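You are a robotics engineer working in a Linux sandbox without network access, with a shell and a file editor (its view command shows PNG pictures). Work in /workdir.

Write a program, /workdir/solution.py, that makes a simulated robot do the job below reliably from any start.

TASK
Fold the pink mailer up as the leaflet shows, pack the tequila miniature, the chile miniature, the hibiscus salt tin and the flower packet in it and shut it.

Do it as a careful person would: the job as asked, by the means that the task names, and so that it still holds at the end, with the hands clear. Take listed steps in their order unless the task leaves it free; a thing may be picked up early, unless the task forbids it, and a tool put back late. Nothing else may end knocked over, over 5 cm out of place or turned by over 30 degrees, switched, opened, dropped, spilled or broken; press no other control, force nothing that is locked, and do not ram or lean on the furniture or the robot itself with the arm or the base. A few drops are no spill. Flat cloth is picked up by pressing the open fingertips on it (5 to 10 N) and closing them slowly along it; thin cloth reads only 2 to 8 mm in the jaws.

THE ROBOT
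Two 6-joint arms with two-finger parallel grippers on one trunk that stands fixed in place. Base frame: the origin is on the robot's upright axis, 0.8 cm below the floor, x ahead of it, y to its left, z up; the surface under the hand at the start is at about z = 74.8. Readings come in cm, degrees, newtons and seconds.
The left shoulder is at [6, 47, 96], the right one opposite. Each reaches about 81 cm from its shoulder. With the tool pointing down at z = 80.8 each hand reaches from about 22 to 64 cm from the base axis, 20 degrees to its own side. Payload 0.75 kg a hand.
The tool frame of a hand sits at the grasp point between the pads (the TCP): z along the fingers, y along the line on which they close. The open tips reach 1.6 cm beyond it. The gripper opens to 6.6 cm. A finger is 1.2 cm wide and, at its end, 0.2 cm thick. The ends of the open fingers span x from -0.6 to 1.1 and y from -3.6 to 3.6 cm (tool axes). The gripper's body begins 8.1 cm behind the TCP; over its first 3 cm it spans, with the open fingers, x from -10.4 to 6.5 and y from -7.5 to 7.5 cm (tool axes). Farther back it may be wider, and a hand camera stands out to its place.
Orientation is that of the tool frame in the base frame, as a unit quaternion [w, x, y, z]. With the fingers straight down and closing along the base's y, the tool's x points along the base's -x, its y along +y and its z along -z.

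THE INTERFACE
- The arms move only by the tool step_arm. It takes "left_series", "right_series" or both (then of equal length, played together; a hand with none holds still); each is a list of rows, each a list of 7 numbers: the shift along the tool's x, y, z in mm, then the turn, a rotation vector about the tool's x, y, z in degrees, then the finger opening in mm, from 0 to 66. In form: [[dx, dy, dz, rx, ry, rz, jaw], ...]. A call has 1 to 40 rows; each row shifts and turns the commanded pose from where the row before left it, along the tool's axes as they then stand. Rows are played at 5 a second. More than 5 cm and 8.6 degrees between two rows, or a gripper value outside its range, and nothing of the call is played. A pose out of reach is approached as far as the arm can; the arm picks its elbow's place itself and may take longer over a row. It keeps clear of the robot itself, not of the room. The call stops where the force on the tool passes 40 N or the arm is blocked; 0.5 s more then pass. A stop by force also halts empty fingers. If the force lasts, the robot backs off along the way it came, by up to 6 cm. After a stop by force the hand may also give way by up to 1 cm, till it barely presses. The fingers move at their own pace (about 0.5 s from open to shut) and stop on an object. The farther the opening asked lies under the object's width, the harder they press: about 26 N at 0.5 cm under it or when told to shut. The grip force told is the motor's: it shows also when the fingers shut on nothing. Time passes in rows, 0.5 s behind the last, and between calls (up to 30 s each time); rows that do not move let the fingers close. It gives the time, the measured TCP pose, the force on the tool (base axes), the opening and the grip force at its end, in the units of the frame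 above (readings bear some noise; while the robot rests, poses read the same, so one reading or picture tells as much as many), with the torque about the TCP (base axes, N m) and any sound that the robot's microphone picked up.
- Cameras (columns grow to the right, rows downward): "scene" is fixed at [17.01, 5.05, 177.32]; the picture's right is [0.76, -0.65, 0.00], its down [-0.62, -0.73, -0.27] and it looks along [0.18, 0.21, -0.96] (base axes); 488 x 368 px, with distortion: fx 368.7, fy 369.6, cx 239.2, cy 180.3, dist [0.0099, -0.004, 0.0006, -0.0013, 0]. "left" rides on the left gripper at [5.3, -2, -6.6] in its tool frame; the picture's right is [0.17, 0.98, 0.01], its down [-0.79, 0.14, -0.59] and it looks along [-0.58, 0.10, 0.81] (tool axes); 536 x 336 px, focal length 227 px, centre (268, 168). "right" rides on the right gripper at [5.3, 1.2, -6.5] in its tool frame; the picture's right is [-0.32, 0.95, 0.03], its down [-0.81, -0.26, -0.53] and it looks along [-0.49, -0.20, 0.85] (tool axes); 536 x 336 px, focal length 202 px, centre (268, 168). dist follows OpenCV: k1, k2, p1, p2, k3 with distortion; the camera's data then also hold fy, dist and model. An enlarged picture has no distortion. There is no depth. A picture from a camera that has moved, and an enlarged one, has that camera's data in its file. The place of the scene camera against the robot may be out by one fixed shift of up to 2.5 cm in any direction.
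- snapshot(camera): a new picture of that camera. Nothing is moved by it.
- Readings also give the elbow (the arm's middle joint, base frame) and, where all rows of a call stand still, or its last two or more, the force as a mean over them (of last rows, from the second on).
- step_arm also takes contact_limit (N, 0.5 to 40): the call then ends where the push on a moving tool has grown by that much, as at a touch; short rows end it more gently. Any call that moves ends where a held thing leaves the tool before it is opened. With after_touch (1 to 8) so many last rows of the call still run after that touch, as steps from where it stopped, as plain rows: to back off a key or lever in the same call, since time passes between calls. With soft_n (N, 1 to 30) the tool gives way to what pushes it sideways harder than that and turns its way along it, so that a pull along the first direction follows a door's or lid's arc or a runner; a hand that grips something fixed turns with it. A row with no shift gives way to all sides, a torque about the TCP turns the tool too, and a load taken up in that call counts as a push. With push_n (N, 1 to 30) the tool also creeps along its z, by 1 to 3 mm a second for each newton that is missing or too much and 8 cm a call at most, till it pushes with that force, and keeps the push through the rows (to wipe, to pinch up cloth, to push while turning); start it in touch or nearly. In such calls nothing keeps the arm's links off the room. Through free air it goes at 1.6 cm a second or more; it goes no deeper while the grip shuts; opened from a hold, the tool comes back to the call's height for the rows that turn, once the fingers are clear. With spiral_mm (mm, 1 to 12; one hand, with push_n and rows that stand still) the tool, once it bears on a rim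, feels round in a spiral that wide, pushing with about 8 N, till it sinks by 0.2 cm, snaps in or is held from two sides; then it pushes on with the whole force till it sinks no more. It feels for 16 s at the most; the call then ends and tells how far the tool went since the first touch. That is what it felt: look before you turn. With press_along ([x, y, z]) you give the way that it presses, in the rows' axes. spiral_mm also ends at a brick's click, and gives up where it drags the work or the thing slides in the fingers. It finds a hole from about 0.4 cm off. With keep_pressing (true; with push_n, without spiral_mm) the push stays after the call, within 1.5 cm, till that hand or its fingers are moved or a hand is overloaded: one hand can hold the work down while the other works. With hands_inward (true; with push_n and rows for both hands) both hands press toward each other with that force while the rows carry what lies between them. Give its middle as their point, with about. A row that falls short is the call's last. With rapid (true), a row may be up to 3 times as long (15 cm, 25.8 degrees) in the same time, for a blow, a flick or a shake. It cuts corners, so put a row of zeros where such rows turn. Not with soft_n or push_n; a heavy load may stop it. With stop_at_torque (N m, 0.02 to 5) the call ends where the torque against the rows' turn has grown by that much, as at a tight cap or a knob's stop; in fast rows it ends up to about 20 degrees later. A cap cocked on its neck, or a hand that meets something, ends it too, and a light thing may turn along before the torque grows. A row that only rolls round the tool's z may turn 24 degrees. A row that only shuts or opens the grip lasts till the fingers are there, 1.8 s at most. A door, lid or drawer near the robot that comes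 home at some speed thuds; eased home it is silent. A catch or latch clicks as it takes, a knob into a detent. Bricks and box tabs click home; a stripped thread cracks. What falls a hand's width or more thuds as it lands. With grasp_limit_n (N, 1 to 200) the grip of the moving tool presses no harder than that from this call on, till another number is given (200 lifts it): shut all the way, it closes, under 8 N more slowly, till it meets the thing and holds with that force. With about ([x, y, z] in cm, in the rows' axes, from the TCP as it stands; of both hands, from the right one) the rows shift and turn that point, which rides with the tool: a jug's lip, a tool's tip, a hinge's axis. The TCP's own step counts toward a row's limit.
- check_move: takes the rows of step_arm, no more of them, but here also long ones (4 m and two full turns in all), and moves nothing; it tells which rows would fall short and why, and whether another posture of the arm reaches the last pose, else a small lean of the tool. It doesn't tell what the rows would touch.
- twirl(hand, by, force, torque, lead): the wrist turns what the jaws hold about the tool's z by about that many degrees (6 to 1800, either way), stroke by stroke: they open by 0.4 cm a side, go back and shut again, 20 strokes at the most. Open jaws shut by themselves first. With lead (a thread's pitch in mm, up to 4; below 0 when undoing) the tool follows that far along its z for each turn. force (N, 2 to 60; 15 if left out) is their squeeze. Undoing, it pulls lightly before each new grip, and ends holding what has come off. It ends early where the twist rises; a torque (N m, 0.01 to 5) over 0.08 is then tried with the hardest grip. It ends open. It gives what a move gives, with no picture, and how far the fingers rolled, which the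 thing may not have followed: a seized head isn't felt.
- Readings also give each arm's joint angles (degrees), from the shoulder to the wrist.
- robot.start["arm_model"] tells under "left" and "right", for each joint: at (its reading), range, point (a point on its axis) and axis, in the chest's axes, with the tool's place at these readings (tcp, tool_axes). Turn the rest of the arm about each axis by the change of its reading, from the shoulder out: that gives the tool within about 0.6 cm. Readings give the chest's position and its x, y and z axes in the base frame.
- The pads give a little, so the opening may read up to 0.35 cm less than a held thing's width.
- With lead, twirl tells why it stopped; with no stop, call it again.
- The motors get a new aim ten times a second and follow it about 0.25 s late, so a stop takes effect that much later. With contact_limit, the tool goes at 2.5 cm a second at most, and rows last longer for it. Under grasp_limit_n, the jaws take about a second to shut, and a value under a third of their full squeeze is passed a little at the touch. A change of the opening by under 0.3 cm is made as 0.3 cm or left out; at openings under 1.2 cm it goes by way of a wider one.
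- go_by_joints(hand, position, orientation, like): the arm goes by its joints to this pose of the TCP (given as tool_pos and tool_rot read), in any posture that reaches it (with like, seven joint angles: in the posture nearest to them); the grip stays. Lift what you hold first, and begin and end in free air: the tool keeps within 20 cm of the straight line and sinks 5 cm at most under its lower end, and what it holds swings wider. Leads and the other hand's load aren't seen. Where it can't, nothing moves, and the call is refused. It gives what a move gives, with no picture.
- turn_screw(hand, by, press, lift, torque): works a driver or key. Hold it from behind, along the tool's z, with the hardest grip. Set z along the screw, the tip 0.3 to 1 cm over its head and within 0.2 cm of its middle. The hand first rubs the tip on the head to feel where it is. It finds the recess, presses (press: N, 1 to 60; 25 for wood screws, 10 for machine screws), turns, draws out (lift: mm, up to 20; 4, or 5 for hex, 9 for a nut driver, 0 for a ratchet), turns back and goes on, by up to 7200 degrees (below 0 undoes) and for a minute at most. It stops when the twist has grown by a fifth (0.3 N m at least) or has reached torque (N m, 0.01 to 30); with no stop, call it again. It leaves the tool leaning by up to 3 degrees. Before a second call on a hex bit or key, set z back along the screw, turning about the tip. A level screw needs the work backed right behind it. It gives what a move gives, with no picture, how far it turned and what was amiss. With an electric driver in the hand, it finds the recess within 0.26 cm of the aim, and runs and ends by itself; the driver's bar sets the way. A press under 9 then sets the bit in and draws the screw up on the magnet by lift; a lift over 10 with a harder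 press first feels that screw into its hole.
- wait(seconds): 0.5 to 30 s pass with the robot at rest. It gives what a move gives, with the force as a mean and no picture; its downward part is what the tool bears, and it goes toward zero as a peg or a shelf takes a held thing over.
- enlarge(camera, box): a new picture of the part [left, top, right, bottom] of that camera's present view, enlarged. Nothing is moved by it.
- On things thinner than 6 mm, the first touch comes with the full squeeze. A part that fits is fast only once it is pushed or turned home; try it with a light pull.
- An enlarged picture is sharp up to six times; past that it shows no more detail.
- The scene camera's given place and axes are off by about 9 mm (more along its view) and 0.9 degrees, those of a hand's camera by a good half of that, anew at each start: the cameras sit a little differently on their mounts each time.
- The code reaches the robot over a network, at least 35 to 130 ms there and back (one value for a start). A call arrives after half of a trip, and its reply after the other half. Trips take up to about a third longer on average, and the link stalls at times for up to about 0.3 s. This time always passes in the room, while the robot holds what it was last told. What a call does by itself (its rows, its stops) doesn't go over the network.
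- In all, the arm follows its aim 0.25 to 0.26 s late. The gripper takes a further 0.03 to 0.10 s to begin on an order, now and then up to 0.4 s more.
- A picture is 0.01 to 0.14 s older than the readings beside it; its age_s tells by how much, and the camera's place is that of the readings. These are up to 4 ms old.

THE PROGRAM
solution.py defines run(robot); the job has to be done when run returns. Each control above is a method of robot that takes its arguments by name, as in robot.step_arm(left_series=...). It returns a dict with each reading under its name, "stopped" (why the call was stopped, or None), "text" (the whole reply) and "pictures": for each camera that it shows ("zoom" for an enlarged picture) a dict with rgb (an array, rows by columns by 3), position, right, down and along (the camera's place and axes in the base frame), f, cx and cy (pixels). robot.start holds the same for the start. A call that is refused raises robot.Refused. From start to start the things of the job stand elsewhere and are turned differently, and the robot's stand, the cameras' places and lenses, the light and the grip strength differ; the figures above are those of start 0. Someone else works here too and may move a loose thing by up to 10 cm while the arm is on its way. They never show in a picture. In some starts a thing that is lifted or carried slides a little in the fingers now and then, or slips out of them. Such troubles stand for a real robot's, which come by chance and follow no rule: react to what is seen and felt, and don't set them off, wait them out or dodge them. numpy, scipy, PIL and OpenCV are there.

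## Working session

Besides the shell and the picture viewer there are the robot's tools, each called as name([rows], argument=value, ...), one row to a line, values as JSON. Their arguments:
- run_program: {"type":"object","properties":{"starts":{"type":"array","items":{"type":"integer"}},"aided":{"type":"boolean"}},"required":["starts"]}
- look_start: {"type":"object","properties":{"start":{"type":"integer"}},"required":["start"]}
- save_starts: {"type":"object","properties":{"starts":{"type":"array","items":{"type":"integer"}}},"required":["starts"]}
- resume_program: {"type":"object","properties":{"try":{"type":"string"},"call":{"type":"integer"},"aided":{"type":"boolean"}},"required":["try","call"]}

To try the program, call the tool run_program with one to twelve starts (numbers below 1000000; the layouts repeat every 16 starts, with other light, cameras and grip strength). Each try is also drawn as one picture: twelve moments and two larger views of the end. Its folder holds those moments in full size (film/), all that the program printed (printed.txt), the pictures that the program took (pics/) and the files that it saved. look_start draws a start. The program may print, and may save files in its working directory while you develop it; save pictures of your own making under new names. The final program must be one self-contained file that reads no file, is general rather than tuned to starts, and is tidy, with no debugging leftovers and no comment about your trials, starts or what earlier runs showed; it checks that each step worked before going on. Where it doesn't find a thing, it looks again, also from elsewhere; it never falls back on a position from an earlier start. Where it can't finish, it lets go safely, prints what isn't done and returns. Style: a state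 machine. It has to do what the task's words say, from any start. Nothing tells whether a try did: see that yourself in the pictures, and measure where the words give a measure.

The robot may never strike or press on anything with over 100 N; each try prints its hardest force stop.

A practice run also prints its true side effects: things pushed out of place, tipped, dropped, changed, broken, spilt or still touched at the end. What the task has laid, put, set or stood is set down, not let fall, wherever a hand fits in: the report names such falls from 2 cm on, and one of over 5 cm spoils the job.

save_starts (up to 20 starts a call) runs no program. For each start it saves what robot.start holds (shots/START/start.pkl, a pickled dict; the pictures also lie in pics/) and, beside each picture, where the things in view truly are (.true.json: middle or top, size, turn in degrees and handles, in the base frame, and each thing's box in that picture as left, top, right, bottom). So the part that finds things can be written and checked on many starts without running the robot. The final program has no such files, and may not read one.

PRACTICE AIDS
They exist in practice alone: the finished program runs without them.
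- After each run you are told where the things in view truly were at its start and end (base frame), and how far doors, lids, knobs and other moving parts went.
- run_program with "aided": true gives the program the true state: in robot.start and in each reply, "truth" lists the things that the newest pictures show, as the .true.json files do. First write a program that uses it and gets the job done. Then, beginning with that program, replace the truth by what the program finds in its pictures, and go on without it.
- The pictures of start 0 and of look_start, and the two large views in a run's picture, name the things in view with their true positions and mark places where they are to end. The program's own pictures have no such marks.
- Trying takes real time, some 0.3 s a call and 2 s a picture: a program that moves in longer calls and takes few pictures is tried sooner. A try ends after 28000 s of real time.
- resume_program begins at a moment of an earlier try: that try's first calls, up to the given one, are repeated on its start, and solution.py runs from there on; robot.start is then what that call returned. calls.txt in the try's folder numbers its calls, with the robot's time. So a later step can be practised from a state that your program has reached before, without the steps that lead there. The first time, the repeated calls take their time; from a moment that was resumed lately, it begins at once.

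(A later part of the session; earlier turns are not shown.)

```bash
cd /workdir && cat src/42_sight.py dev/hooks.py dev/common.py dev/lib.py mk.sh outs.sh; ls runs | tail -30
```

```text
# ---------------------------------------------------------------- looking

class Sight(Hands):
    """Takes pictures and keeps the mailer, the room and the items up to date."""

    def figure(self, arm=None, q=None):
        """Balls that fill both arms as they stand, or with one of them at q."""
        balls = [a.balls(q, 0) if a is arm else a.balls(a.q + a.offset, a.opening) for a in self.arms]
        return [np.concatenate(part) for part in zip(*balls)]

    def scene_picture(self, points):
        whole = self.robot.start['pictures']['scene']
        at = pixels(whole, apply(inv(self.scene_fix @ camera_pose(whole)), points[:, None] + 4 * np.vstack([np.eye(3), -np.eye(3)])))
        box = np.clip([at.min((0, 1)), at.max((0, 1))], 0, whole['rgb'].shape[1::-1])
        return self.robot.enlarge(camera='scene', box=[int(v) for v in box.ravel()])['pictures']['zoom']

    def scene_view(self, points):
        picture = self.scene_picture(points)
        return View(picture, self.scene_fix @ camera_pose(picture), *self.figure(), self.tone['scene'])

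    def hand_view(self, arm):
        picture = self.picture(arm.hand)
        return View(picture, arm.camera(picture), *self.figure(), self.tone[arm.hand])

    def study_blank(self, arm):
        """Fit the flat blank in varied pictures by a hand's camera, and learn the arm's friction on the way."""
        blank, fits, lags = self.box.place, [], []
        for q in viewpoints(arm, self.robot.start['pictures'][arm.hand], blank, 9, lambda q: self.clearance(arm, q, 6.6) > 3):
            rows = self.route(arm, q, arm.jaw)
            before = rows[-4][0] if len(rows) > 3 else arm.goal
            self.play({arm: rows})
            lags.append((np.sign(q - before) * (abs(q - before) > 0.4), arm.goal - arm.offset + arm.bias + arm.lead * arm.play - arm.q))
            picture = self.picture(arm.hand)
            camera = arm.camera(picture)
            guesses = (blank, search_blank(picture, camera, blank[2, 3], blank))
            T, agree, information = max((fit_blank(picture, inv(camera) @ guess) for guess in guesses), key=lambda fit: fit[1])
            if agree >= 60:
                fits.append((arm, arm.q, picture, T, information))
        for j in range(6):
            rows = np.array([(abs(way[j]), way[j], abs(way[j]) * lag[j]) for way, lag in lags] + [(1, 0, arm.bias[j]), (0, 2, 2 * arm.play[j])])
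            arm.bias[j], play = np.linalg.lstsq(rows[:, :2], rows[:, 2], rcond=None)[0]
            arm.play[j] = max(0.1, play)
        self.park(arm)
        if len(fits) < 5:
            raise Trouble('the %s camera does not find the mailer' % arm.hand)
        self.tone[arm.hand] = table_tone([fit[2:4] for fit in fits])
        return fits

    def outlooks(self, arm):
        """Postures well clear of everything, each with the eye that the hand's camera has there."""
        for _ in range(160):
            p = self.rng.uniform((25, 14, 15) if arm is self.left else (25, -18, 15), (50, 48, 25) if arm is self.left else (50, 8, 25)) + self.table * Z
            T = pose(p, pointing(*self.rng.uniform((-50, 58, -165), (50, 100, 165)) + heading(p - arm.shoulder) * X))
            q = arm.solve(T)
            if q is not None and q[4] > 20 and q[2] > 25 and self.clearance(arm, q, 0) > 3:
                yield q, Eye(self.robot.start['pictures'][arm.hand], T @ arm.mount, *self.figure(arm, q))

    def look_over(self, arm, points, count):
        """Views by a hand's camera that show the points from above."""
        options = [(q, eye.worth(points)) for q, eye in self.outlooks(arm)]
        need, chosen, views = np.full(len(points), 0.55), [], []
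        for _ in range(min(count, len(options))):
            q, worth = max(options, key=lambda option: np.minimum(option[1], need).sum())
            need = np.maximum(need - worth, 0.1 * need)
            chosen.append(q)
        for q in sorted(chosen, key=lambda q: q[5] * np.sign(-arm.goal[5])):
            self.play({arm: self.route(arm, q, 0)})
            views.append(self.hand_view(arm))
        self.park(arm)
        return views

    def look_round(self):
        """Views of all the table beside the mailer."""
        points = lattice(np.arange(19, 68, 2.5), np.arange(-26, 62, 2.5), self.table + Item.HEIGHT).reshape(-1, 3)
        points = points[self.box.distances(points).min(0) > 2]
        views = [self.scene_view(points * [1.2, 1.1, 1])]
        for arm in self.arms:
            views += self.look_over(arm, points[arm.side * (points[:, 1] - 14) < 0], 4)
        return views

    def vacant(self, points, items):
        """Which points of the table these items may lie on."""
        free = (self.room.distances(points + 3 * Z) > 1) & (self.room.inland(points) > -1) & (self.box.distances(points + Z).min(0) > 0.5)
        return np.all([free] + [other.distances(points) > 1.3 for other in self.items if other.loose and other not in items], 0)

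    def locate(self, views=()):
        """Find the items whose places are not known."""
        lost = [item for item in self.items if item.place is None]
        for attempt in range(3 if lost else 0):
            views = list(views) + (self.look_round() if attempt or not views else [])
            found = find_items(lost, views, flat_pose(42, 18, self.table, 0), (26, 46), self.box, lambda points: self.vacant(points, lost))
            note('locate', [(item.name[:3], round(float(f[0]), 2), f[1][:2, 3].round(1)) for item, f in zip(lost, found)])
            if min(likeness for likeness, _ in found) > 0.66 - 0.08 * attempt:
                for item, (_, item.place) in zip(lost, found):
                    item.loose = True
                return
        if lost:
            raise Trouble('not found: the ' + ', the '.join(item.name for item in lost))

    def confirm(self, arm, item, distance, reach=9):
        """Measure the item again by the hand's camera, and make sure that it has not moved."""
        def likely(points):
            return self.vacant(points, [item]) * (1 - 0.02 * norm(points - before[:3, 3], axis=1))

        before = item.place
        (likeness, item.place), = find_items([item], [self.hand_view(arm)], before, (reach, reach), self.box, likely)
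        if abs(yaw_between(before, item.place)) > 90:
            item.place = item.place @ flat_pose(0, 0, 0, 180)
        note('  confirm', item.name[:3], float(likeness), untwist(inv(before) @ item.place)[[0, 1, 5]])
        if likeness < 0.45:
            item.place, item.loose = None, False
        if likeness < 0.45 or not close(before, item.place, distance, 20):
            raise Trouble('the %s is not where it was' % item.name)

# ---- development only
import pickle, os, time, traceback, glob
np.set_printoptions(precision=2,suppress=True,linewidth=220)
_OUT=None; LOG=[]; DRY=False
def note(*a):
    global _OUT
    if _OUT is None: _OUT=open('out.txt','w')
    print(*[round(x,2) if isinstance(x,float) else x for x in a],file=_OUT,flush=True)
class Spy:
    def __init__(s,robot): s.r=robot; s.start=robot.start; s.Refused=robot.Refused; s.n=0; s.truth={}; s.fresh={}; s.clock=0; s.tag=''; s.job=None; s.eat(robot.start)
    def eat(s,r):
        s.clock=r.get('clock',s.clock); s.fresh={t['name'].replace('pink mailer ',''):t for t in r.get('truth') or []}; s.truth.update(s.fresh)
    def __getattr__(s,name):
        def call(**k):
            s.n+=1; r=getattr(s.r,name)(**k); s.eat(r)
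            for l in r['text'].split('\n'):
                if ('reach' in l or not l.startswith(('left','right','clock','chest','stops so','hardest'))) and name not in('snapshot','enlarge','check_move') : note('   >>',s.n,l)
            for c,p in (r.get('pictures') or {}).items():
                j=s.job; cam=k.get('camera',c)
                LOG.append(dict(tag=f'{s.tag} #{s.n}',cam=cam,pic=p,truth=dict(s.fresh),box=(j.box.place,dict(j.box.angles)) if hasattr(j,'box') else None,fix=getattr(j,'scene_fix',None),
                   arms={a.hand:dict(q=a.q+a.offset,tip=a.tip,opening=a.opening,camera=a.camera(p) if a.hand==cam else None) for a in j.arms}))
            return r
        return call
def short(n): return ''.join(w[0] for w in n.split()).upper() if n!='lid' else 'LID'
def angles(j): return ' '.join(f"{short(n)}={t['now']:.0f}" for n,t in sorted(j.robot.fresh.items()) if 'now' in t and abs(t['now'])>=1)
def state(j,tag=''):
    B=inv(j.box.place); t=j.robot.fresh.get('pink mailer')
    note(f'[{j.robot.n} {j.robot.clock:.0f}s] {tag}:',*[f"{a.hand[0]} {apply(B,a.tip[:3,3]).round(1)} e{(B[:3,:3]@(a.tip[:3,3]-a.aim[:3,3])).round(1)}" for a in j.arms if abs(a.goal-REST[a.hand]).max()>8],'|',angles(j),'|',*((t['centre'],t['yaw'],t['tilt']) if t else ()))
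def peek(j,tag,cams=('scene',),at=(0,3,4),half=25):
    old=j.robot.tag; j.robot.tag=tag; fresh={}
    for c in cams:
        if c=='scene':
            sc=j.robot.start['pictures']['scene']; C=inv(j.scene_fix@camera_pose(sc)); p=apply(C@j.box.place,at); u=pixels(sc,p); w=half*sc['f']/p[2]
            j.robot.enlarge(camera='scene',box=[int(v) for v in np.clip([u[0]-w,u[1]-w*.75,u[0]+w,u[1]+w*.75],0,[488,368,488,368])])
        else: j.robot.snapshot(camera=c)
        fresh.update(j.robot.fresh)
    j.robot.fresh=fresh; state(j,tag); j.robot.tag=old
def keep(j,name):
    d=dict(j.__dict__); r=d.pop('robot'); arms=[dict(a.__dict__,chain=None) for a in d.pop('arms')]; d['load']=None; d['worker']=getattr(d.get('worker'),'hand','right'); d.pop('left'); d.pop('right'); d['box']=(j.box.place,j.box.angles); d['items']=[i.__dict__ for i in j.items]; d['room']=j.room.__dict__
    pickle.dump((d,arms,r.start,name),open(f'ck_{r.n}.pkl','wb')); note(f'=== {name} at call {r.n}, {r.clock:.0f}s, cpu {time.process_time():.0f}')
def old_room(d):
    i=3 if len(d['low'])==4 else 2
    return Room(d['turn'],d['near'],d['right'],d['left'],(heading(d['axes'][i][:,0]),d['low'][i,0],d['high'][i,0]))
def restore(robot,path):
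    d,arms,start,name=pickle.load(open(path,'rb')); now=robot.start; robot.start=start; robot.n=int(path.split('_')[-1][:-4])
    j=Job(robot); j.__dict__.update(d); j.box=Mailer(*j.box) if isinstance(j.box,tuple) else Mailer(j.box)
    j.room=old_room(d['room']); j.items=things()
    for i,s in zip(j.items,d['items']): i.__dict__.update(s)
    for a,s in zip(j.arms,arms):
        s.pop('chain'); a.__dict__.update(s)
        if 'duty' not in s and a.push[2]<-5: a.stay()
    j.worker=getattr(j,d.get('worker','right'))
    if name!='explore': j.choose_spots()
    return j,name
def run(robot):
    robot=Spy(robot)
    try:
        j,name=restore(robot,RESUME) if RESUME else (Job(robot),'calibrate')
        robot.job=j; experiment(j,name)
    except Exception: note(traceback.format_exc())
    finally:
        for e in LOG: e['pic']=dict(e['pic'])
        pickle.dump(LOG,open('log.pkl','wb')); pickle.dump(MOT,open('mot.pkl','wb'))
PIV={'front wall':(0,-5.9),'back wall':(0,5.9),'left outer wall':(-9.87,0),'right outer wall':(9.87,0)}
FLAT={'left wall top':(-15.93,0),'right wall top':(15.93,0),'left inner wall':(-16.62,0),'right inner wall':(16.62,0)}
def true_box(T):
    m=T['pink mailer']; P=[((0,0),m['centre'])]+[(p,T[n]['pivot']) for n,p in PIV.items() if n in T]
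    P+=[(p,T[n]['pivot']) for n,p in FLAT.items() if n in T and T[n]['pivot'][2]<m['centre'][2]+.6]
    ax=[(n,heading(T[n]['axis'])) for n in T if 'axis' in T[n] and (n in PIV or n in FLAT or n in('lid','tuck flap'))]
    def f(x):
        B=flat_pose(x[0],x[1],0,x[2])
        return np.r_[np.concatenate([(apply(B,(*a,0))-b)[:2] for a,b in P])/.03,(x[2]-m['yaw'])/.3,[wrap(x[2]-h,90)/.3 for n,h in ax[:1]]]
    x=least_squares(f,[*m['centre'][:2],m['yaw']]).x
    return flat_pose(x[0],x[1],0,x[2])
def see_truth(j,tag='see',cams=('scene',)):
    peek(j,tag,cams); T=true_box(j.robot.fresh)
    if not hasattr(j,'bridge'): j.bridge=j.box.place@inv(T)
    j.box=j.box.moved(j.bridge@T).bent({n:t['now'] for n,t in j.robot.fresh.items() if 'now' in t})
def closeup(j,arm,finger,tag,half=26):
    if DRY: return
    p=j.robot.start['pictures'][arm.hand]; u=pixels(p,apply(inv(arm.mount@twist(arm.mount_error)),Y*arm.side*finger*(arm.opening/2+.2)))
    j.robot.tag=tag; j.robot.enlarge(camera=arm.hand,box=[int(v) for v in (u[0]-half*1.4,u[1]-half,u[0]+half*1.4,u[1]+half)])

MOT=[]
_take=Body.take
def take(self,reply):
    q0=[a.q for a in self.arms]; _take(self,reply)
    MOT.append([dict(n=self.robot.n,q0=p,q=a.q,cmd=a.chain.ik(a.told@Chain.TIP,a.q)[0],goal=a.goal-a.offset,lead=a.lead,bias=a.bias,play=a.play,push=a.push,force=a.force,torque=reply[a.hand+'_torque']) for a,p in zip(self.arms,q0)])
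Body.take=take
def look(j,angles={},slack=1):
    j.box=j.box.bent(angles)
    if DRY: return
    import sys; f=sys._getframe(1); tag=f'{f.f_code.co_name}'
    j.robot.tag=tag; fresh={}; n0=len(LOG)
    j.scene_picture(j.box.corners()); fresh.update(j.robot.fresh)
    for a in j.arms: j.picture(a.hand); fresh.update(j.robot.fresh)
    j.robot.fresh=fresh; j.robot.tag=''; T=true_box(fresh)
    if not hasattr(j,'bridge'): j.bridge=j.box.place@inv(T)
    was=j.box; j.box=j.box.moved(j.bridge@T).bent({n:t['now'] for n,t in fresh.items() if 'now' in t})
    for e in LOG[n0:]: e.update(look=n0,moved=dict(angles),slack=slack,true=(j.box.place,dict(j.box.angles)),known=[n for n,t in fresh.items() if 'now' in t])
    ch=' '.join(f"{short(n)}={v:.0f}" for n,v in j.box.angles.items() if n in angles or abs(v-was.angles[n])>=2)
    note(f'[{j.robot.n}] {tag}:',ch,'|',untwist(inv(was.place)@j.box.place)[[0,1,5]].round(1))
Job.look=look
STOP=None; TRIES=2
def experiment(j,name):
    j.work(globals().get('FIRST') or name)
import glob,pickle,json,sys,time
exec(''.join(open(f).read() for f in sorted(glob.glob('/workdir/src/*.py'))))
np.set_printoptions(precision=2,suppress=True,linewidth=200)
def start(n): return pickle.load(open(f'/workdir/shots/{n}/start.pkl','rb'))
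def truth(n):
    out={}
    for f in glob.glob(f'/workdir/shots/{n}/pics/*.true.json'):
        d=json.load(open(f)); d=d if isinstance(d,list) else d.get('things',d)
        out.update({t['name']:t for t in d})
    return out
def rundir(a):
    a=str(a)
    if a.startswith('last'): return sorted(glob.glob('/workdir/runs/*'))[-1+int(a[4:] or 0)]
    return sorted(glob.glob(f'/workdir/runs/{int(a):03d}_*' if a.isdigit() else f'/workdir/runs/{a}'))[0]
def log(a): return pickle.load(open(rundir(a)+'/log.pkl','rb'))
def bgr(p,g=.75): return np.ascontiguousarray((255*(p['rgb'][...,::-1]/255.)**g).astype(np.uint8))
def sheet(ims,cols,out='/workdir/v/a.png'):
    h=max(i.shape[0] for i in ims); w=max(i.shape[1] for i in ims)
    ims=[cv2.copyMakeBorder(i,0,h-i.shape[0],0,w-i.shape[1],0) for i in ims]
    while len(ims)%cols: ims.append(ims[0]*0)
    cv2.imwrite(out,np.vstack([np.hstack(ims[r:r+cols]) for r in range(0,len(ims),cols)]))
def ck(a,n=None):
    f=sorted(glob.glob(rundir(a)+'/ck_*.pkl'),key=lambda p:int(p.split('_')[-1][:-4])); return pickle.load(open(f[-1] if n is None else rundir(a)+f'/ck_{n}.pkl','rb'))
def cam_of(e): return e['fix']@camera_pose(e['pic']) if e['cam']=='scene' else e['arms'][e['cam']]['camera']
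class Rb: pass
def rig(run):
    d,arms,st,_=ck(run); r=Rb(); r.start=st; j=Job(r)
    for a,s in zip(j.arms,arms): s.pop('chain'); a.__dict__.update(s)
    j.table=d['table']; j.d=d; return j
def view_of(j,e):
    B=[a.balls(e['arms'][a.hand]['q'],e['arms'][a.hand]['opening']) for a in j.arms]
    return View(e['pic'],cam_of(e),np.vstack([b[0] for b in B]),np.concatenate([b[1] for b in B]),j.tone[e['cam']])
def runs_of(*bs): return [os.path.basename(d) for b in bs for d in sorted(glob.glob(f'/workdir/runs/{int(b):03d}_*'))]
import os
def old_room(d):
    i=3 if len(d['low'])==4 else 2
    return Room(d['turn'],d['near'],d['right'],d['left'],(heading(d['axes'][i][:,0]),d['low'][i,0],d['high'][i,0]))
def job(run,n=None):
    d,arms,st,name=ck(run,n); r=Rb(); r.start=st; j=Job(r); j.__dict__.update(d); j.box=Mailer(*j.box)
    j.room=old_room(d['room']); j.items=things()
    for i,s in zip(j.items,d['items']): i.__dict__.update(s)
    for a,s in zip(j.arms,arms): s.pop('chain'); a.__dict__.update(s)
    j.worker=getattr(j,d.get('worker','right'))
    if name!='explore': j.choose_spots()
    return j
def note(*a): pass
#!/bin/bash
# mk.sh experiment.py [run call]
cd /workdir; { cat src/*.py dev/hooks.py dev/common.py dev/$1; if [ -n "$2" ]; then echo "RESUME='$(ls -d /workdir/runs/$2 /workdir/runs/$2* 2>/dev/null | head -1)/ck_$3.pkl'"; else echo "RESUME=None"; fi; } > solution.py; python3 -m py_compile solution.py
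#!/bin/bash
# outs.sh [n lines] [grep pattern] : the last batch
cd /workdir; b=${B:-$(ls runs | tail -1 | cut -c1-3)}; for d in $(ls -dv runs/${b}_*); do echo "#### $d"; grep -E -- "${2:-.}" $d/out.txt | grep -v '^  File\|^Traceback\|^    \|^<run' | tail -n ${1:-200} | cut -c1-200; done; date +%H:%M
066_start5
067_start14
068_start14
069_start14
070_start14
071_start14
072_start0
072_start1
072_start2
072_start3
072_start5
072_start7
073_start1
074_start16
074_start17
074_start18
074_start21
074_start4
074_start6
074_start8
075_start10
075_start11
075_start12
075_start13
075_start15
075_start16
075_start18
075_start4
075_start6
075_start9
```

```bash
cd /workdir && B=075 ./outs.sh 30 "TROUBLE|  out |  hold |hauled|>> .*(stopp|reach)|slot" | cut -c1-230
```

```text
#### runs/075_start4
slot (-9.2, 3.1, 0, 0, 90, -90, 0) (24, 1)
  hauled 0.0 [-9.15  3.08 -0.23]
  hauled 0.04 [-9.18  3.1  -0.2 ]
  hauled 0.04 [-9.23  3.08 -0.2 ]
  hold 7 -1 [86.82756051408495, 42, 0] 1.84
  out 1.3 [-9.38  3.22  1.35]
   >> 292 stopped in row 13 (right hand): the held thing left the tool; the commanded pose is now the measured one
   >> 298 stopped in row 4 (right hand): the held thing left the tool; the commanded pose is now the measured one
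TROUBLE pack the chile miniature is not where it was
#### runs/075_start6
slot (-9.2, 3.1, 0, 0, 90, 90, 0) (24, np.float64(0.6931693919823159))
  hauled 0.0 [-9.14  3.13 -0.36]
  hauled 0.0 [-9.14  3.16 -0.33]
  hauled 0.0 [-9.15  3.17 -0.32]
  hold -1 2 [67.7845632262529, 55, 0] 1.95
   >> 146 stopped in row 11 (left hand): the force on the tool passed its limit at 40 N (the readings are from after the stop); the commanded pose is now the measured one
TROUBLE place stopped in row 11 (left hand): the force on the tool passed its limit at 40 N (the readings are from after the stop); the commanded pose is now the measured one
#### runs/075_start9
slot (-9.2, 3.1, 0, 0, 90, -90, 0) (24, 1)
  hauled 0.0 [-9.26  3.13 -0.17]
  hauled 0.0 [-9.24  3.12 -0.17]
  hauled 0.0 [-9.24  3.12 -0.14]
  hold 7 -1 [87.22737187090428, 42, 0] 1.86
   >> 145 stopped in row 11 (left hand): the force on the tool passed its limit at 40 N (the readings are from after the stop); the commanded pose is now the measured one
TROUBLE place stopped in row 11 (left hand): the force on the tool passed its limit at 40 N (the readings are from after the stop); the commanded pose is now the measured one
TROUBLE lift_lid the tuck flap does not come up
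   >> 406 stopped in row 13 (right hand): the held thing left the tool; the commanded pose is now the measured one
#### runs/075_start10
slot (-9.2, 3.1, 0, 0, 90, -90, 0) (24, np.float64(0.7974244585426147))
  hauled 0.0 [-9.23  3.13 -0.24]
  hauled 0.0 [-9.23  3.15 -0.24]
  hauled 0.02 [-9.22  3.13 -0.25]
  hold 7 -1 [86.53382761290084, 42, 0] 1.84
  out 1.3 [-9.38  3.25  1.32]
#### runs/075_start11
slot (-9.2, 3.1, 0, 0, 90, -90, 0) (24, 1)
  hauled 0.01 [-9.09  3.09 -0.17]
  hauled 0.01 [-9.17  3.11 -0.14]
  hauled 0.01 [-9.22  3.14 -0.16]
  hold 7 -1 [87.51009083949579, 42, 0] 1.79
  out 1.3 [-9.37  3.44  1.3 ]
   >> 337 stopped in row 13 (right hand): the held thing left the tool; the commanded pose is now the measured one
#### runs/075_start12
TROUBLE clear the chile miniature is not where it was
slot (-9.2, 3.1, 0, 0, 90, -90, 0) (24, 1)
  hauled 0.06 [-9.31  3.23 -0.03]
  hauled 0.09 [-9.33  3.19  0.02]
  hauled 0.12 [-9.34  3.14  0.06]
  hold 7 -1 [87.03154352694924, 42, 0] 1.85
   >> 221 right hand out of reach, approached as far as the arm can: row 22 (row 22: the arm would meet the other arm; short by 0.4 cm and 0.0 degrees)
TROUBLE place a pose is out of reach
  hold 7 -1 [87.03154352694924, 42, 0] 1.85
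   >> 224 right hand out of reach, approached as far as the arm can: row 1 (row 1: the arm would meet the other arm; short by 0.6 cm and 1.0 degrees)
TROUBLE recovering a pose is out of reach
   >> 225 left hand out of reach, approached as far as the arm can: row 1 (row 1: the arm would meet the other arm; short by 0.3 cm and 1.0 degrees)
TROUBLE recovering a pose is out of reach
  hold 7 -1 [87.03154352694924, 42, 0] 1.85
   >> 228 right hand out of reach, approached as far as the arm can: row 1 (row 1: the arm would meet the other arm; short by 0.4 cm and 0.0 degrees)
TROUBLE recovering a pose is out of reach
   >> 286 stopped in row 37 (left hand): the force on the tool passed its limit at 40 N (the readings are from after the stop); the commanded pose is now the measured one
TROUBLE front_wall stopped in row 37 (left hand): the force on the tool passed its limit at 40 N (the readings are from after the stop); the commanded pose is now the measured one
   >> 657 left hand out of reach, approached as far as the arm can: row 2 (row 2: the arm would meet the robot's body; short by 0.4 cm and 0.0 degrees)
TROUBLE tuck a pose is out of reach
   >> 660 left hand out of reach, approached as far as the arm can: row 1 (row 1: the arm would meet the robot's body; short by 2.7 cm and 0.0 degrees)
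TROUBLE recovering a pose is out of reach
   >> 663 left hand out of reach, approached as far as the arm can: row 1 (row 1: the arm would meet the robot's body; short by 2.9 cm and 0.0 degrees)
TROUBLE recovering a pose is out of reach
   >> 666 left hand out of reach, approached as far as the arm can: row 1 (row 1: the arm would meet the robot's body; short by 2.7 cm and 0.0 degrees)
TROUBLE recovering a pose is out of reach
#### runs/075_start13
slot (-9.2, 3.1, 0, 0, 90, 90, 0) (24, np.float64(0.976170889636282))
  hauled 0.0 [-9.27  2.9  -0.26]
  hauled 0.0 [-9.21  2.86 -0.21]
  hauled 0.0 [-9.24  2.83 -0.17]
  hold -1 2 [67.31054996618953, 55, 0] 1.9
   >> 103 right hand out of reach, approached as far as the arm can: row 16 (row 16: the arm would meet the other arm; short by 0.6 cm and 0.0 degrees)
TROUBLE place a pose is out of reach
  hold -1 2 [67.31054996618953, 55, 0] 1.88
   >> 106 right hand out of reach, approached as far as the arm can: row 2 (row 2: the arm would meet the other arm; short by 1.8 cm and 1.0 degrees)
TROUBLE recovering a pose is out of reach
  hold -1 2 [67.31054996618953, 55, 0] 1.88
   >> 109 right hand out of reach, approached as far as the arm can: row 1 (row 1: the arm would meet the other arm; short by 2.8 cm and 1.0 degrees)
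TROUBLE recovering a pose is out of reach
  hold -1 2 [67.31054996618953, 55, 0] 1.91
  out 1.29 [-9.44  2.31  2.36]
TROUBLE lift_lid the tuck flap does not come up
TROUBLE lift_lid the tuck flap does not come up
   >> 423 stopped in row 22 (right hand): the force on the tool passed its limit at 40 N (the readings are from after the stop); the commanded pose is now the measured one
TROUBLE front_wall stopped in row 22 (right hand): the force on the tool passed its limit at 40 N (the readings are from after the stop); the commanded pose is now the measured one
   >> 564 stopped in row 13 (right hand): the held thing left the tool; the commanded pose is now the measured one
   >> 570 stopped in row 4 (right hand): the held thing left the tool; the commanded pose is now the measured one
#### runs/075_start15
slot (-9.2, 3.1, 0, 0, 90, -90, 0) (24, 1)
  hauled 0.05 [-9.27  3.15 -0.05]
  hauled 0.1 [-9.34  3.16 -0.03]
  hauled 0.12 [-9.37  3.11  0.03]
  hold 7 -1 [87.22219670698999, 42, 0] 1.83
  out 1.3 [-9.43  3.31  1.42]
   >> 340 stopped in row 12 (right hand): the held thing left the tool; the commanded pose is now the measured one
   >> 431 stopped in row 4 (left hand): the held thing left the tool; the commanded pose is now the measured one
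   >> 601 stopped in row 6 (left hand): the held thing left the tool; the commanded pose is now the measured one
#### runs/075_start16
TROUBLE clear the flower packet is not where it was
slot (-9.2, 3.1, 0, 0, 90, 90, 0) (24, np.float64(0.9777792529643812))
  hauled 0.0 [-9.2   3.06 -0.25]
  hauled 0.0 [-9.18  3.09 -0.23]
  hauled 0.12 [-9.17  3.06 -0.18]
  hold -1 2 [66.34327973083134, 55, 0] 1.89
  out 1.29 [-9.12  3.17  1.37]
   >> 370 stopped in row 13 (right hand): the held thing left the tool; the commanded pose is now the measured one
   >> 371 stopped in row 1 (right hand): the held thing left the tool; the commanded pose is now the measured one
#### runs/075_start18
slot (-9.2, 3.1, 0, 0, 90, -90, 0) (24, np.float64(0.8615647773650588))
  hauled 0.0 [-9.13  3.12 -0.23]
  hauled 0.0 [-9.14  3.13 -0.2 ]
  hauled 0.0 [-9.18  3.16 -0.25]
  hold 7 -1 [87.17913180449011, 42, 0] 1.85
  out 1.3 [-9.23  3.35  1.29]
   >> 194 stopped in row 37 (left hand): the force on the tool passed its limit at 40 N (the readings are from after the stop); the commanded pose is now the measured one
TROUBLE front_wall stopped in row 37 (left hand): the force on the tool passed its limit at 40 N (the readings are from after the stop); the commanded pose is now the measured one
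10:01
```

```bash
cd /workdir && cat dev/tips.py; for r in "075_start6 left 135 152" "075_start9 left 135 150" "075_start10 left 125 150"; do echo $r; python3 dev/tips.py $r | cut -c1-170; done; sed -n '/hauled/,/lift_lid at/p' runs/075_start6/out.txt | cut -c1-200 | tail -22
```

```text
# tips.py RUN hand from to : tip in the mailer frame after each call
exec(open('/workdir/dev/lib.py').read())
r=sys.argv[1]; j=rig(r); a=getattr(j,sys.argv[2]); M=pickle.load(open(rundir(r)+'/mot.pkl','rb')); L=[e for e in log(r) if e['box']]
for m in M:
    m=m[a.side>0]
    if int(sys.argv[3])<=m['n']<=int(sys.argv[4]):
        e=min(L,key=lambda e:abs(int(e['tag'].split('#')[1])-m['n'])); B=inv(e.get('true',e['box'])[0]); s=[a.side,1,1]
        f=lambda q:apply(B,a.chain.fk(q+a.offset)[:3,3])*s
        print(m['n'],f(m['q']),'goal',f(m['goal']),'cmd',f(m['cmd']),'F',(B[:3,:3]@m['force']*s).round(0))
075_start6 left 135 152
137 [-8.56  5.69 -0.32] goal [-8.67  6.3  -0.15] cmd [-8.66  6.34  0.23] F [-12.  -4.   1.]
141 [-9.15  3.19 -0.33] goal [-9.15  3.17 -0.32] cmd [-9.19  2.96 -0.04] F [4. 3. 2.]
142 [-9.16  3.19 -0.32] goal [-9.15  3.17 -0.32] cmd [-9.19  2.96 -0.04] F [4. 1. 3.]
143 [-9.15  3.2  -0.31] goal [-9.15  3.17 -0.32] cmd [-9.19  2.96 -0.04] F [4. 2. 4.]
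144 [-9.23  3.27 -0.33] goal [-9.15  3.17 -0.32] cmd [-9.19  2.96 -0.04] F [4. 4. 2.]
145 [-9.23  3.27 -0.33] goal [-9.15  3.17 -0.32] cmd [-9.19  2.96 -0.04] F [4. 3. 3.]
146 [-9.44  3.19  0.11] goal [-9.21  3.37  1.28] cmd [-9.2   2.99  1.26] F [-5. -3.  0.]
147 [-9.24  3.27 -0.14] goal [-9.44  3.19  0.11] cmd [-9.44  3.19  0.11] F [-2. -2. -1.]
148 [-9.1   3.14 -0.2 ] goal [-9.24  3.27 -0.14] cmd [-9.32  3.09  0.18] F [-8. -5. -3.]
149 [-9.1   3.14 -0.2 ] goal [-9.24  3.27 -0.14] cmd [-9.32  3.09  0.18] F [-8. -5. -3.]
150 [-9.21  4.49  4.65] goal [-9.31  4.45  4.72] cmd [-9.37  4.58  5.32] F [-10.  -5.  -3.]
075_start9 left 135 150
137 [-9.16  3.15 -0.14] goal [-9.24  3.12 -0.14] cmd [-9.15  2.92  0.06] F [8. 5. 2.]
138 [-9.14  3.2  -0.13] goal [-9.24  3.12 -0.14] cmd [-9.15  2.92  0.06] F [8. 5. 0.]
139 [-9.14  3.2  -0.13] goal [-9.24  3.12 -0.14] cmd [-9.15  2.92  0.06] F [7. 5. 0.]
140 [-9.14  3.2  -0.13] goal [-9.24  3.12 -0.14] cmd [-9.15  2.92  0.06] F [8. 6. 0.]
141 [-9.14  3.2  -0.13] goal [-9.24  3.12 -0.14] cmd [-9.15  2.92  0.06] F [8. 6. 1.]
142 [-9.14  3.2  -0.13] goal [-9.24  3.12 -0.14] cmd [-9.15  2.92  0.06] F [8. 5. 0.]
143 [-9.12  3.23 -0.15] goal [-9.24  3.12 -0.14] cmd [-9.15  2.92  0.06] F [8. 4. 0.]
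144 [-9.16  3.1  -0.15] goal [-9.28  2.98 -0.14] cmd [-9.19  2.78  0.06] F [7. 6. 2.]
145 [-9.14  2.76  0.32] goal [-9.28  2.98  1.46] cmd [-9.08  2.71  1.42] F [-3. -1.  2.]
146 [-9.19  2.8   0.32] goal [-9.14  2.76  0.32] cmd [-9.15  2.76  0.32] F [-3. -2.  1.]
147 [-9.2   2.81  0.19] goal [-9.19  2.8   0.32] cmd [-9.14  2.63  0.55] F [-8. -5. -1.]
148 [-9.2   2.81  0.19] goal [-9.19  2.8   0.32] cmd [-9.14  2.63  0.55] F [-6. -4. -1.]
149 [-9.26  4.09  4.7 ] goal [-9.29  3.91  5.2 ] cmd [-9.29  3.96  5.64] F [-11.  -5.  -2.]
075_start10 left 125 150
125 [-1.3  28.    2.49] goal [-1.   28.12  2.24] cmd [-0.68 27.92  2.03] F [ 0. -0.  4.]
126 [-1.26 27.89  0.95] goal [-1.   28.07  0.64] cmd [-0.67 27.88  0.44] F [-2. -0.  4.]
127 [-1.12 27.86  0.68] goal [-1.   28.07  0.64] cmd [-0.47 27.93  0.2 ] F [1. 1. 3.]
128 [-0.82 27.89  0.56] goal [-1.   28.07  0.64] cmd [-0.58 27.93  0.27] F [5. 1. 2.]
129 [-0.99 27.82  0.6 ] goal [-1.   28.07  0.64] cmd [-1.09 27.91  0.8 ] F [ 3.  1. -1.]
130 [-1.15 27.62  0.23] goal [-1.   28.02 -0.06] cmd [-0.9  27.78 -0.16] F [ 3. -1.  3.]
131 [-1.13 27.82  0.  ] goal [-1.01 28.23 -0.21] cmd [-0.91 27.99 -0.31] F [4. 0. 4.]
132 [-1.17 27.63 -0.03] goal [-1.   27.73 -0.21] cmd [-0.77 26.25 -0.33] F [4. 8. 5.]
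133 [-1.17 27.64 -0.04] goal [-1.   27.73 -0.21] cmd [-0.53 26.3  -0.59] F [1. 7. 6.]
134 [-1.14 24.12 10.03] goal [-1.   24.61  9.81] cmd [-0.59 21.97 10.4 ] F [-2.  9. -0.]
135 [-1.25 28.78  3.52] goal [-1.01 29.23  3.24] cmd [-0.72 29.2   3.02] F [-1. -2.  4.]
139 [-1.25 28.81  3.51] goal [-1.01 29.23  3.24] cmd [-0.72 29.2   3.02] F [-1. -1.  3.]
140 [-1.25 28.81  3.51] goal [-1.01 29.23  3.24] cmd [-0.72 29.2   3.02] F [-1. -1.  3.]
141 [-1.25 28.81  3.5 ] goal [-1.01 29.23  3.24] cmd [-0.72 29.2   3.02] F [-1. -2.  3.]
142 [-2.49 -0.6   2.12] goal [-2.  -0.5  2. ] cmd [-2.14 -0.7   2.06] F [7. 3. 2.]
143 [-2.4  -0.62  0.76] goal [-2.  -0.5  0.5] cmd [-2.15 -0.69  0.55] F [5. 2. 4.]
144 [-2.37 -0.63  0.69] goal [-1.96 -0.49  0.5 ] cmd [-1.73 -0.52  0.32] F [-2. -1.  2.]
145 [-2.18 -0.6   0.63] goal [-1.96 -0.49  0.5 ] cmd [-1.55 -0.46  0.3 ] F [-2. -1.  3.]
146 [-2.14 -0.59  0.63] goal [-1.96 -0.49  0.5 ] cmd [-1.76 -0.44  0.48] F [ 1. -0.  2.]
147 [-2.22 -0.6   0.42] goal [-1.96 -0.49  0.1 ] cmd [ 0.02 -0.85 -2.23] F [-3.  5. 23.]
  hauled 0.0 [-9.14  3.13 -0.36]
[136] haul:  | [-0.2  0.3  0.9]
  hauled 0.0 [-9.14  3.16 -0.33]
[140] haul:  | [-0.3 -0.4 -0.8]
  hauled 0.0 [-9.15  3.17 -0.32]
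  hold -1 2 [67.7845632262529, 55, 0] 1.95
   >> 146 stopped in row 11 (left hand): the force on the tool passed its limit at 40 N (the readings are from after the stop); the commanded pose is now the measured one
TROUBLE place stopped in row 11 (left hand): the force on the tool passed its limit at 40 N (the readings are from after the stop); the commanded pose is now the measured one
[153] recover:  | [-0.  -0.2  0.2]
[157] recover:  | [ 0. -0. -0.]
=== lift_lid at call 157, 253s, cpu 18
```

```bash
cd /workdir && sed -n '/=== wings/,$p' runs/075_start12/out.txt | cut -c1-200 | head -60; ls runs/075_start12 | head -50 | tr '\n' ' '; cat runs/075_start12/printed.txt | tail -5;  python3 dev/tips.py 075_start12 left 640 668
```

```text
=== wings at call 643, 914s, cpu 34
  wings [0.2, 0.2]
[650] wings:  | [ 0.1 -0.2  1.4]
[654] wings: LID=48 LLW=88 RLW=89 | [ 0.1 -0.1  0.7]
=== tuck at call 654, 929s, cpu 34
   >> 657 left hand out of reach, approached as far as the arm can: row 2 (row 2: the arm would meet the robot's body; short by 0.4 cm and 0.0 degrees)
TROUBLE tuck a pose is out of reach
   >> 660 left hand out of reach, approached as far as the arm can: row 1 (row 1: the arm would meet the robot's body; short by 2.7 cm and 0.0 degrees)
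TROUBLE recovering a pose is out of reach
   >> 663 left hand out of reach, approached as far as the arm can: row 1 (row 1: the arm would meet the robot's body; short by 2.9 cm and 0.0 degrees)
TROUBLE recovering a pose is out of reach
   >> 666 left hand out of reach, approached as far as the arm can: row 1 (row 1: the arm would meet the robot's body; short by 2.7 cm and 0.0 degrees)
TROUBLE recovering a pose is out of reach
=== tuck at call 666, 941s, cpu 34
[669] tuck:  | [-0.1  0.  -0.1]
  pinch 0.2
[684] tuck: LID=62 TF=3 | [ 0.1 -0.1  0.2]
[693] hold_hinge:  | [-0.1 -0.   0.2]
[700] tuck: LID=55 TF=55 | [-0.   0.1 -1.1]
=== shut at call 700, 994s, cpu 35
[709] shut: LID=74 TF=102 | [ 0.  -0.   0.1]
[721] shut: LID=90 | [ 0.  -0.1  0.1]
=== done at call 721, 1040s, cpu 37
calls.txt ck_100.pkl ck_152.pkl ck_228.pkl ck_254.pkl ck_326.pkl ck_350.pkl ck_371.pkl ck_374.pkl ck_397.pkl ck_41.pkl ck_414.pkl ck_443.pkl ck_464.pkl ck_485.pkl ck_492.pkl ck_520.pkl ck_540.pkl ck_552.pkl ck_574.pkl ck_595.pkl ck_618.pkl ck_63.pkl ck_639.pkl ck_643.pkl ck_654.pkl ck_666.pkl ck_700.pkl ck_721.pkl ck_80.pkl film film.png log.pkl mot.pkl out.txt pics printed.txt solution.py front_wall: stopped in row 37 (left hand): the force on the tool passed its limit at 40 N (the readings are from after the stop); the commanded pose is now the measured one
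tuck: a pose is out of reach
recovering: a pose is out of reach
recovering: a pose is out of reach
recovering: a pose is out of reach
640 [35.68 -0.23 30.84] goal [35.87  0.44 30.91] cmd [35.74  0.13 31.03] F [-2.  4.  2.]
644 [13.21  5.59 18.15] goal [13.34  6.07 18.04] cmd [12.8   6.02 18.1 ] F [ 5. -6. -1.]
645 [13.21  5.6  18.15] goal [13.34  6.07 18.04] cmd [12.8   6.02 18.1 ] F [ 4. -6. -0.]
646 [12.15  6.18 13.44] goal [12.28  6.47 13.15] cmd [12.04  6.02 12.81] F [-1.  0.  2.]
647 [12.19  6.19 13.28] goal [12.28  6.47 13.15] cmd [12.05  6.01 12.81] F [-1.  4.  5.]
651 [ 8.6  -2.04  8.26] goal [ 8.7  -1.92  8.04] cmd [ 9.11 -2.28  7.53] F [-2.  0.  6.]
655 [ 8.76 -1.84  8.3 ] goal [ 8.72 -1.87  8.26] cmd [ 8.86 -1.98  8.28] F [-2.  1. -0.]
656 [ 8.93 -1.88  8.24] goal [ 8.72 -1.87  8.26] cmd [ 8.86 -1.98  8.28] F [-1.  0. -1.]
657 [ 8.94 -2.95  8.83] goal [ 8.76 -4.93  9.97] cmd [ 9.03 -5.21 10.15] F [-5.  1. -6.]
658 [ 9.2  -3.03  8.83] goal [ 8.94 -2.95  8.83] cmd [ 9.08 -3.06  8.83] F [-3.  1. -6.]
659 [ 9.13 -3.05  8.94] goal [ 8.94 -2.95  8.83] cmd [ 9.08 -3.06  8.83] F [-4.  1. -5.]
660 [ 9.13 -3.05  8.94] goal [ 8.95 -7.34 11.23] cmd [ 9.25 -7.61 11.38] F [-3.  1. -6.]
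661 [ 9.07 -3.1   8.94] goal [ 9.07 -3.1   8.94] cmd [ 9.2  -3.21  8.94] F [-4.  2. -6.]
662 [ 9.07 -3.1   8.94] goal [ 9.07 -3.1   8.94] cmd [ 9.2  -3.21  8.94] F [-3.  1. -4.]
663 [ 9.07 -3.1   8.94] goal [ 9.03 -7.47 11.37] cmd [ 9.33 -7.74 11.52] F [-3.  2. -5.]
664 [ 9.07 -3.1   8.94] goal [ 9.07 -3.1   8.94] cmd [ 9.2  -3.21  8.94] F [-4.  0. -4.]
665 [ 9.07 -3.1   8.94] goal [ 9.07 -3.1   8.94] cmd [ 9.2  -3.21  8.94] F [-2.  2. -5.]
666 [ 9.07 -3.1   8.94] goal [ 9.03 -7.47 11.37] cmd [ 9.33 -7.74 11.52] F [-5.  1. -5.]
```

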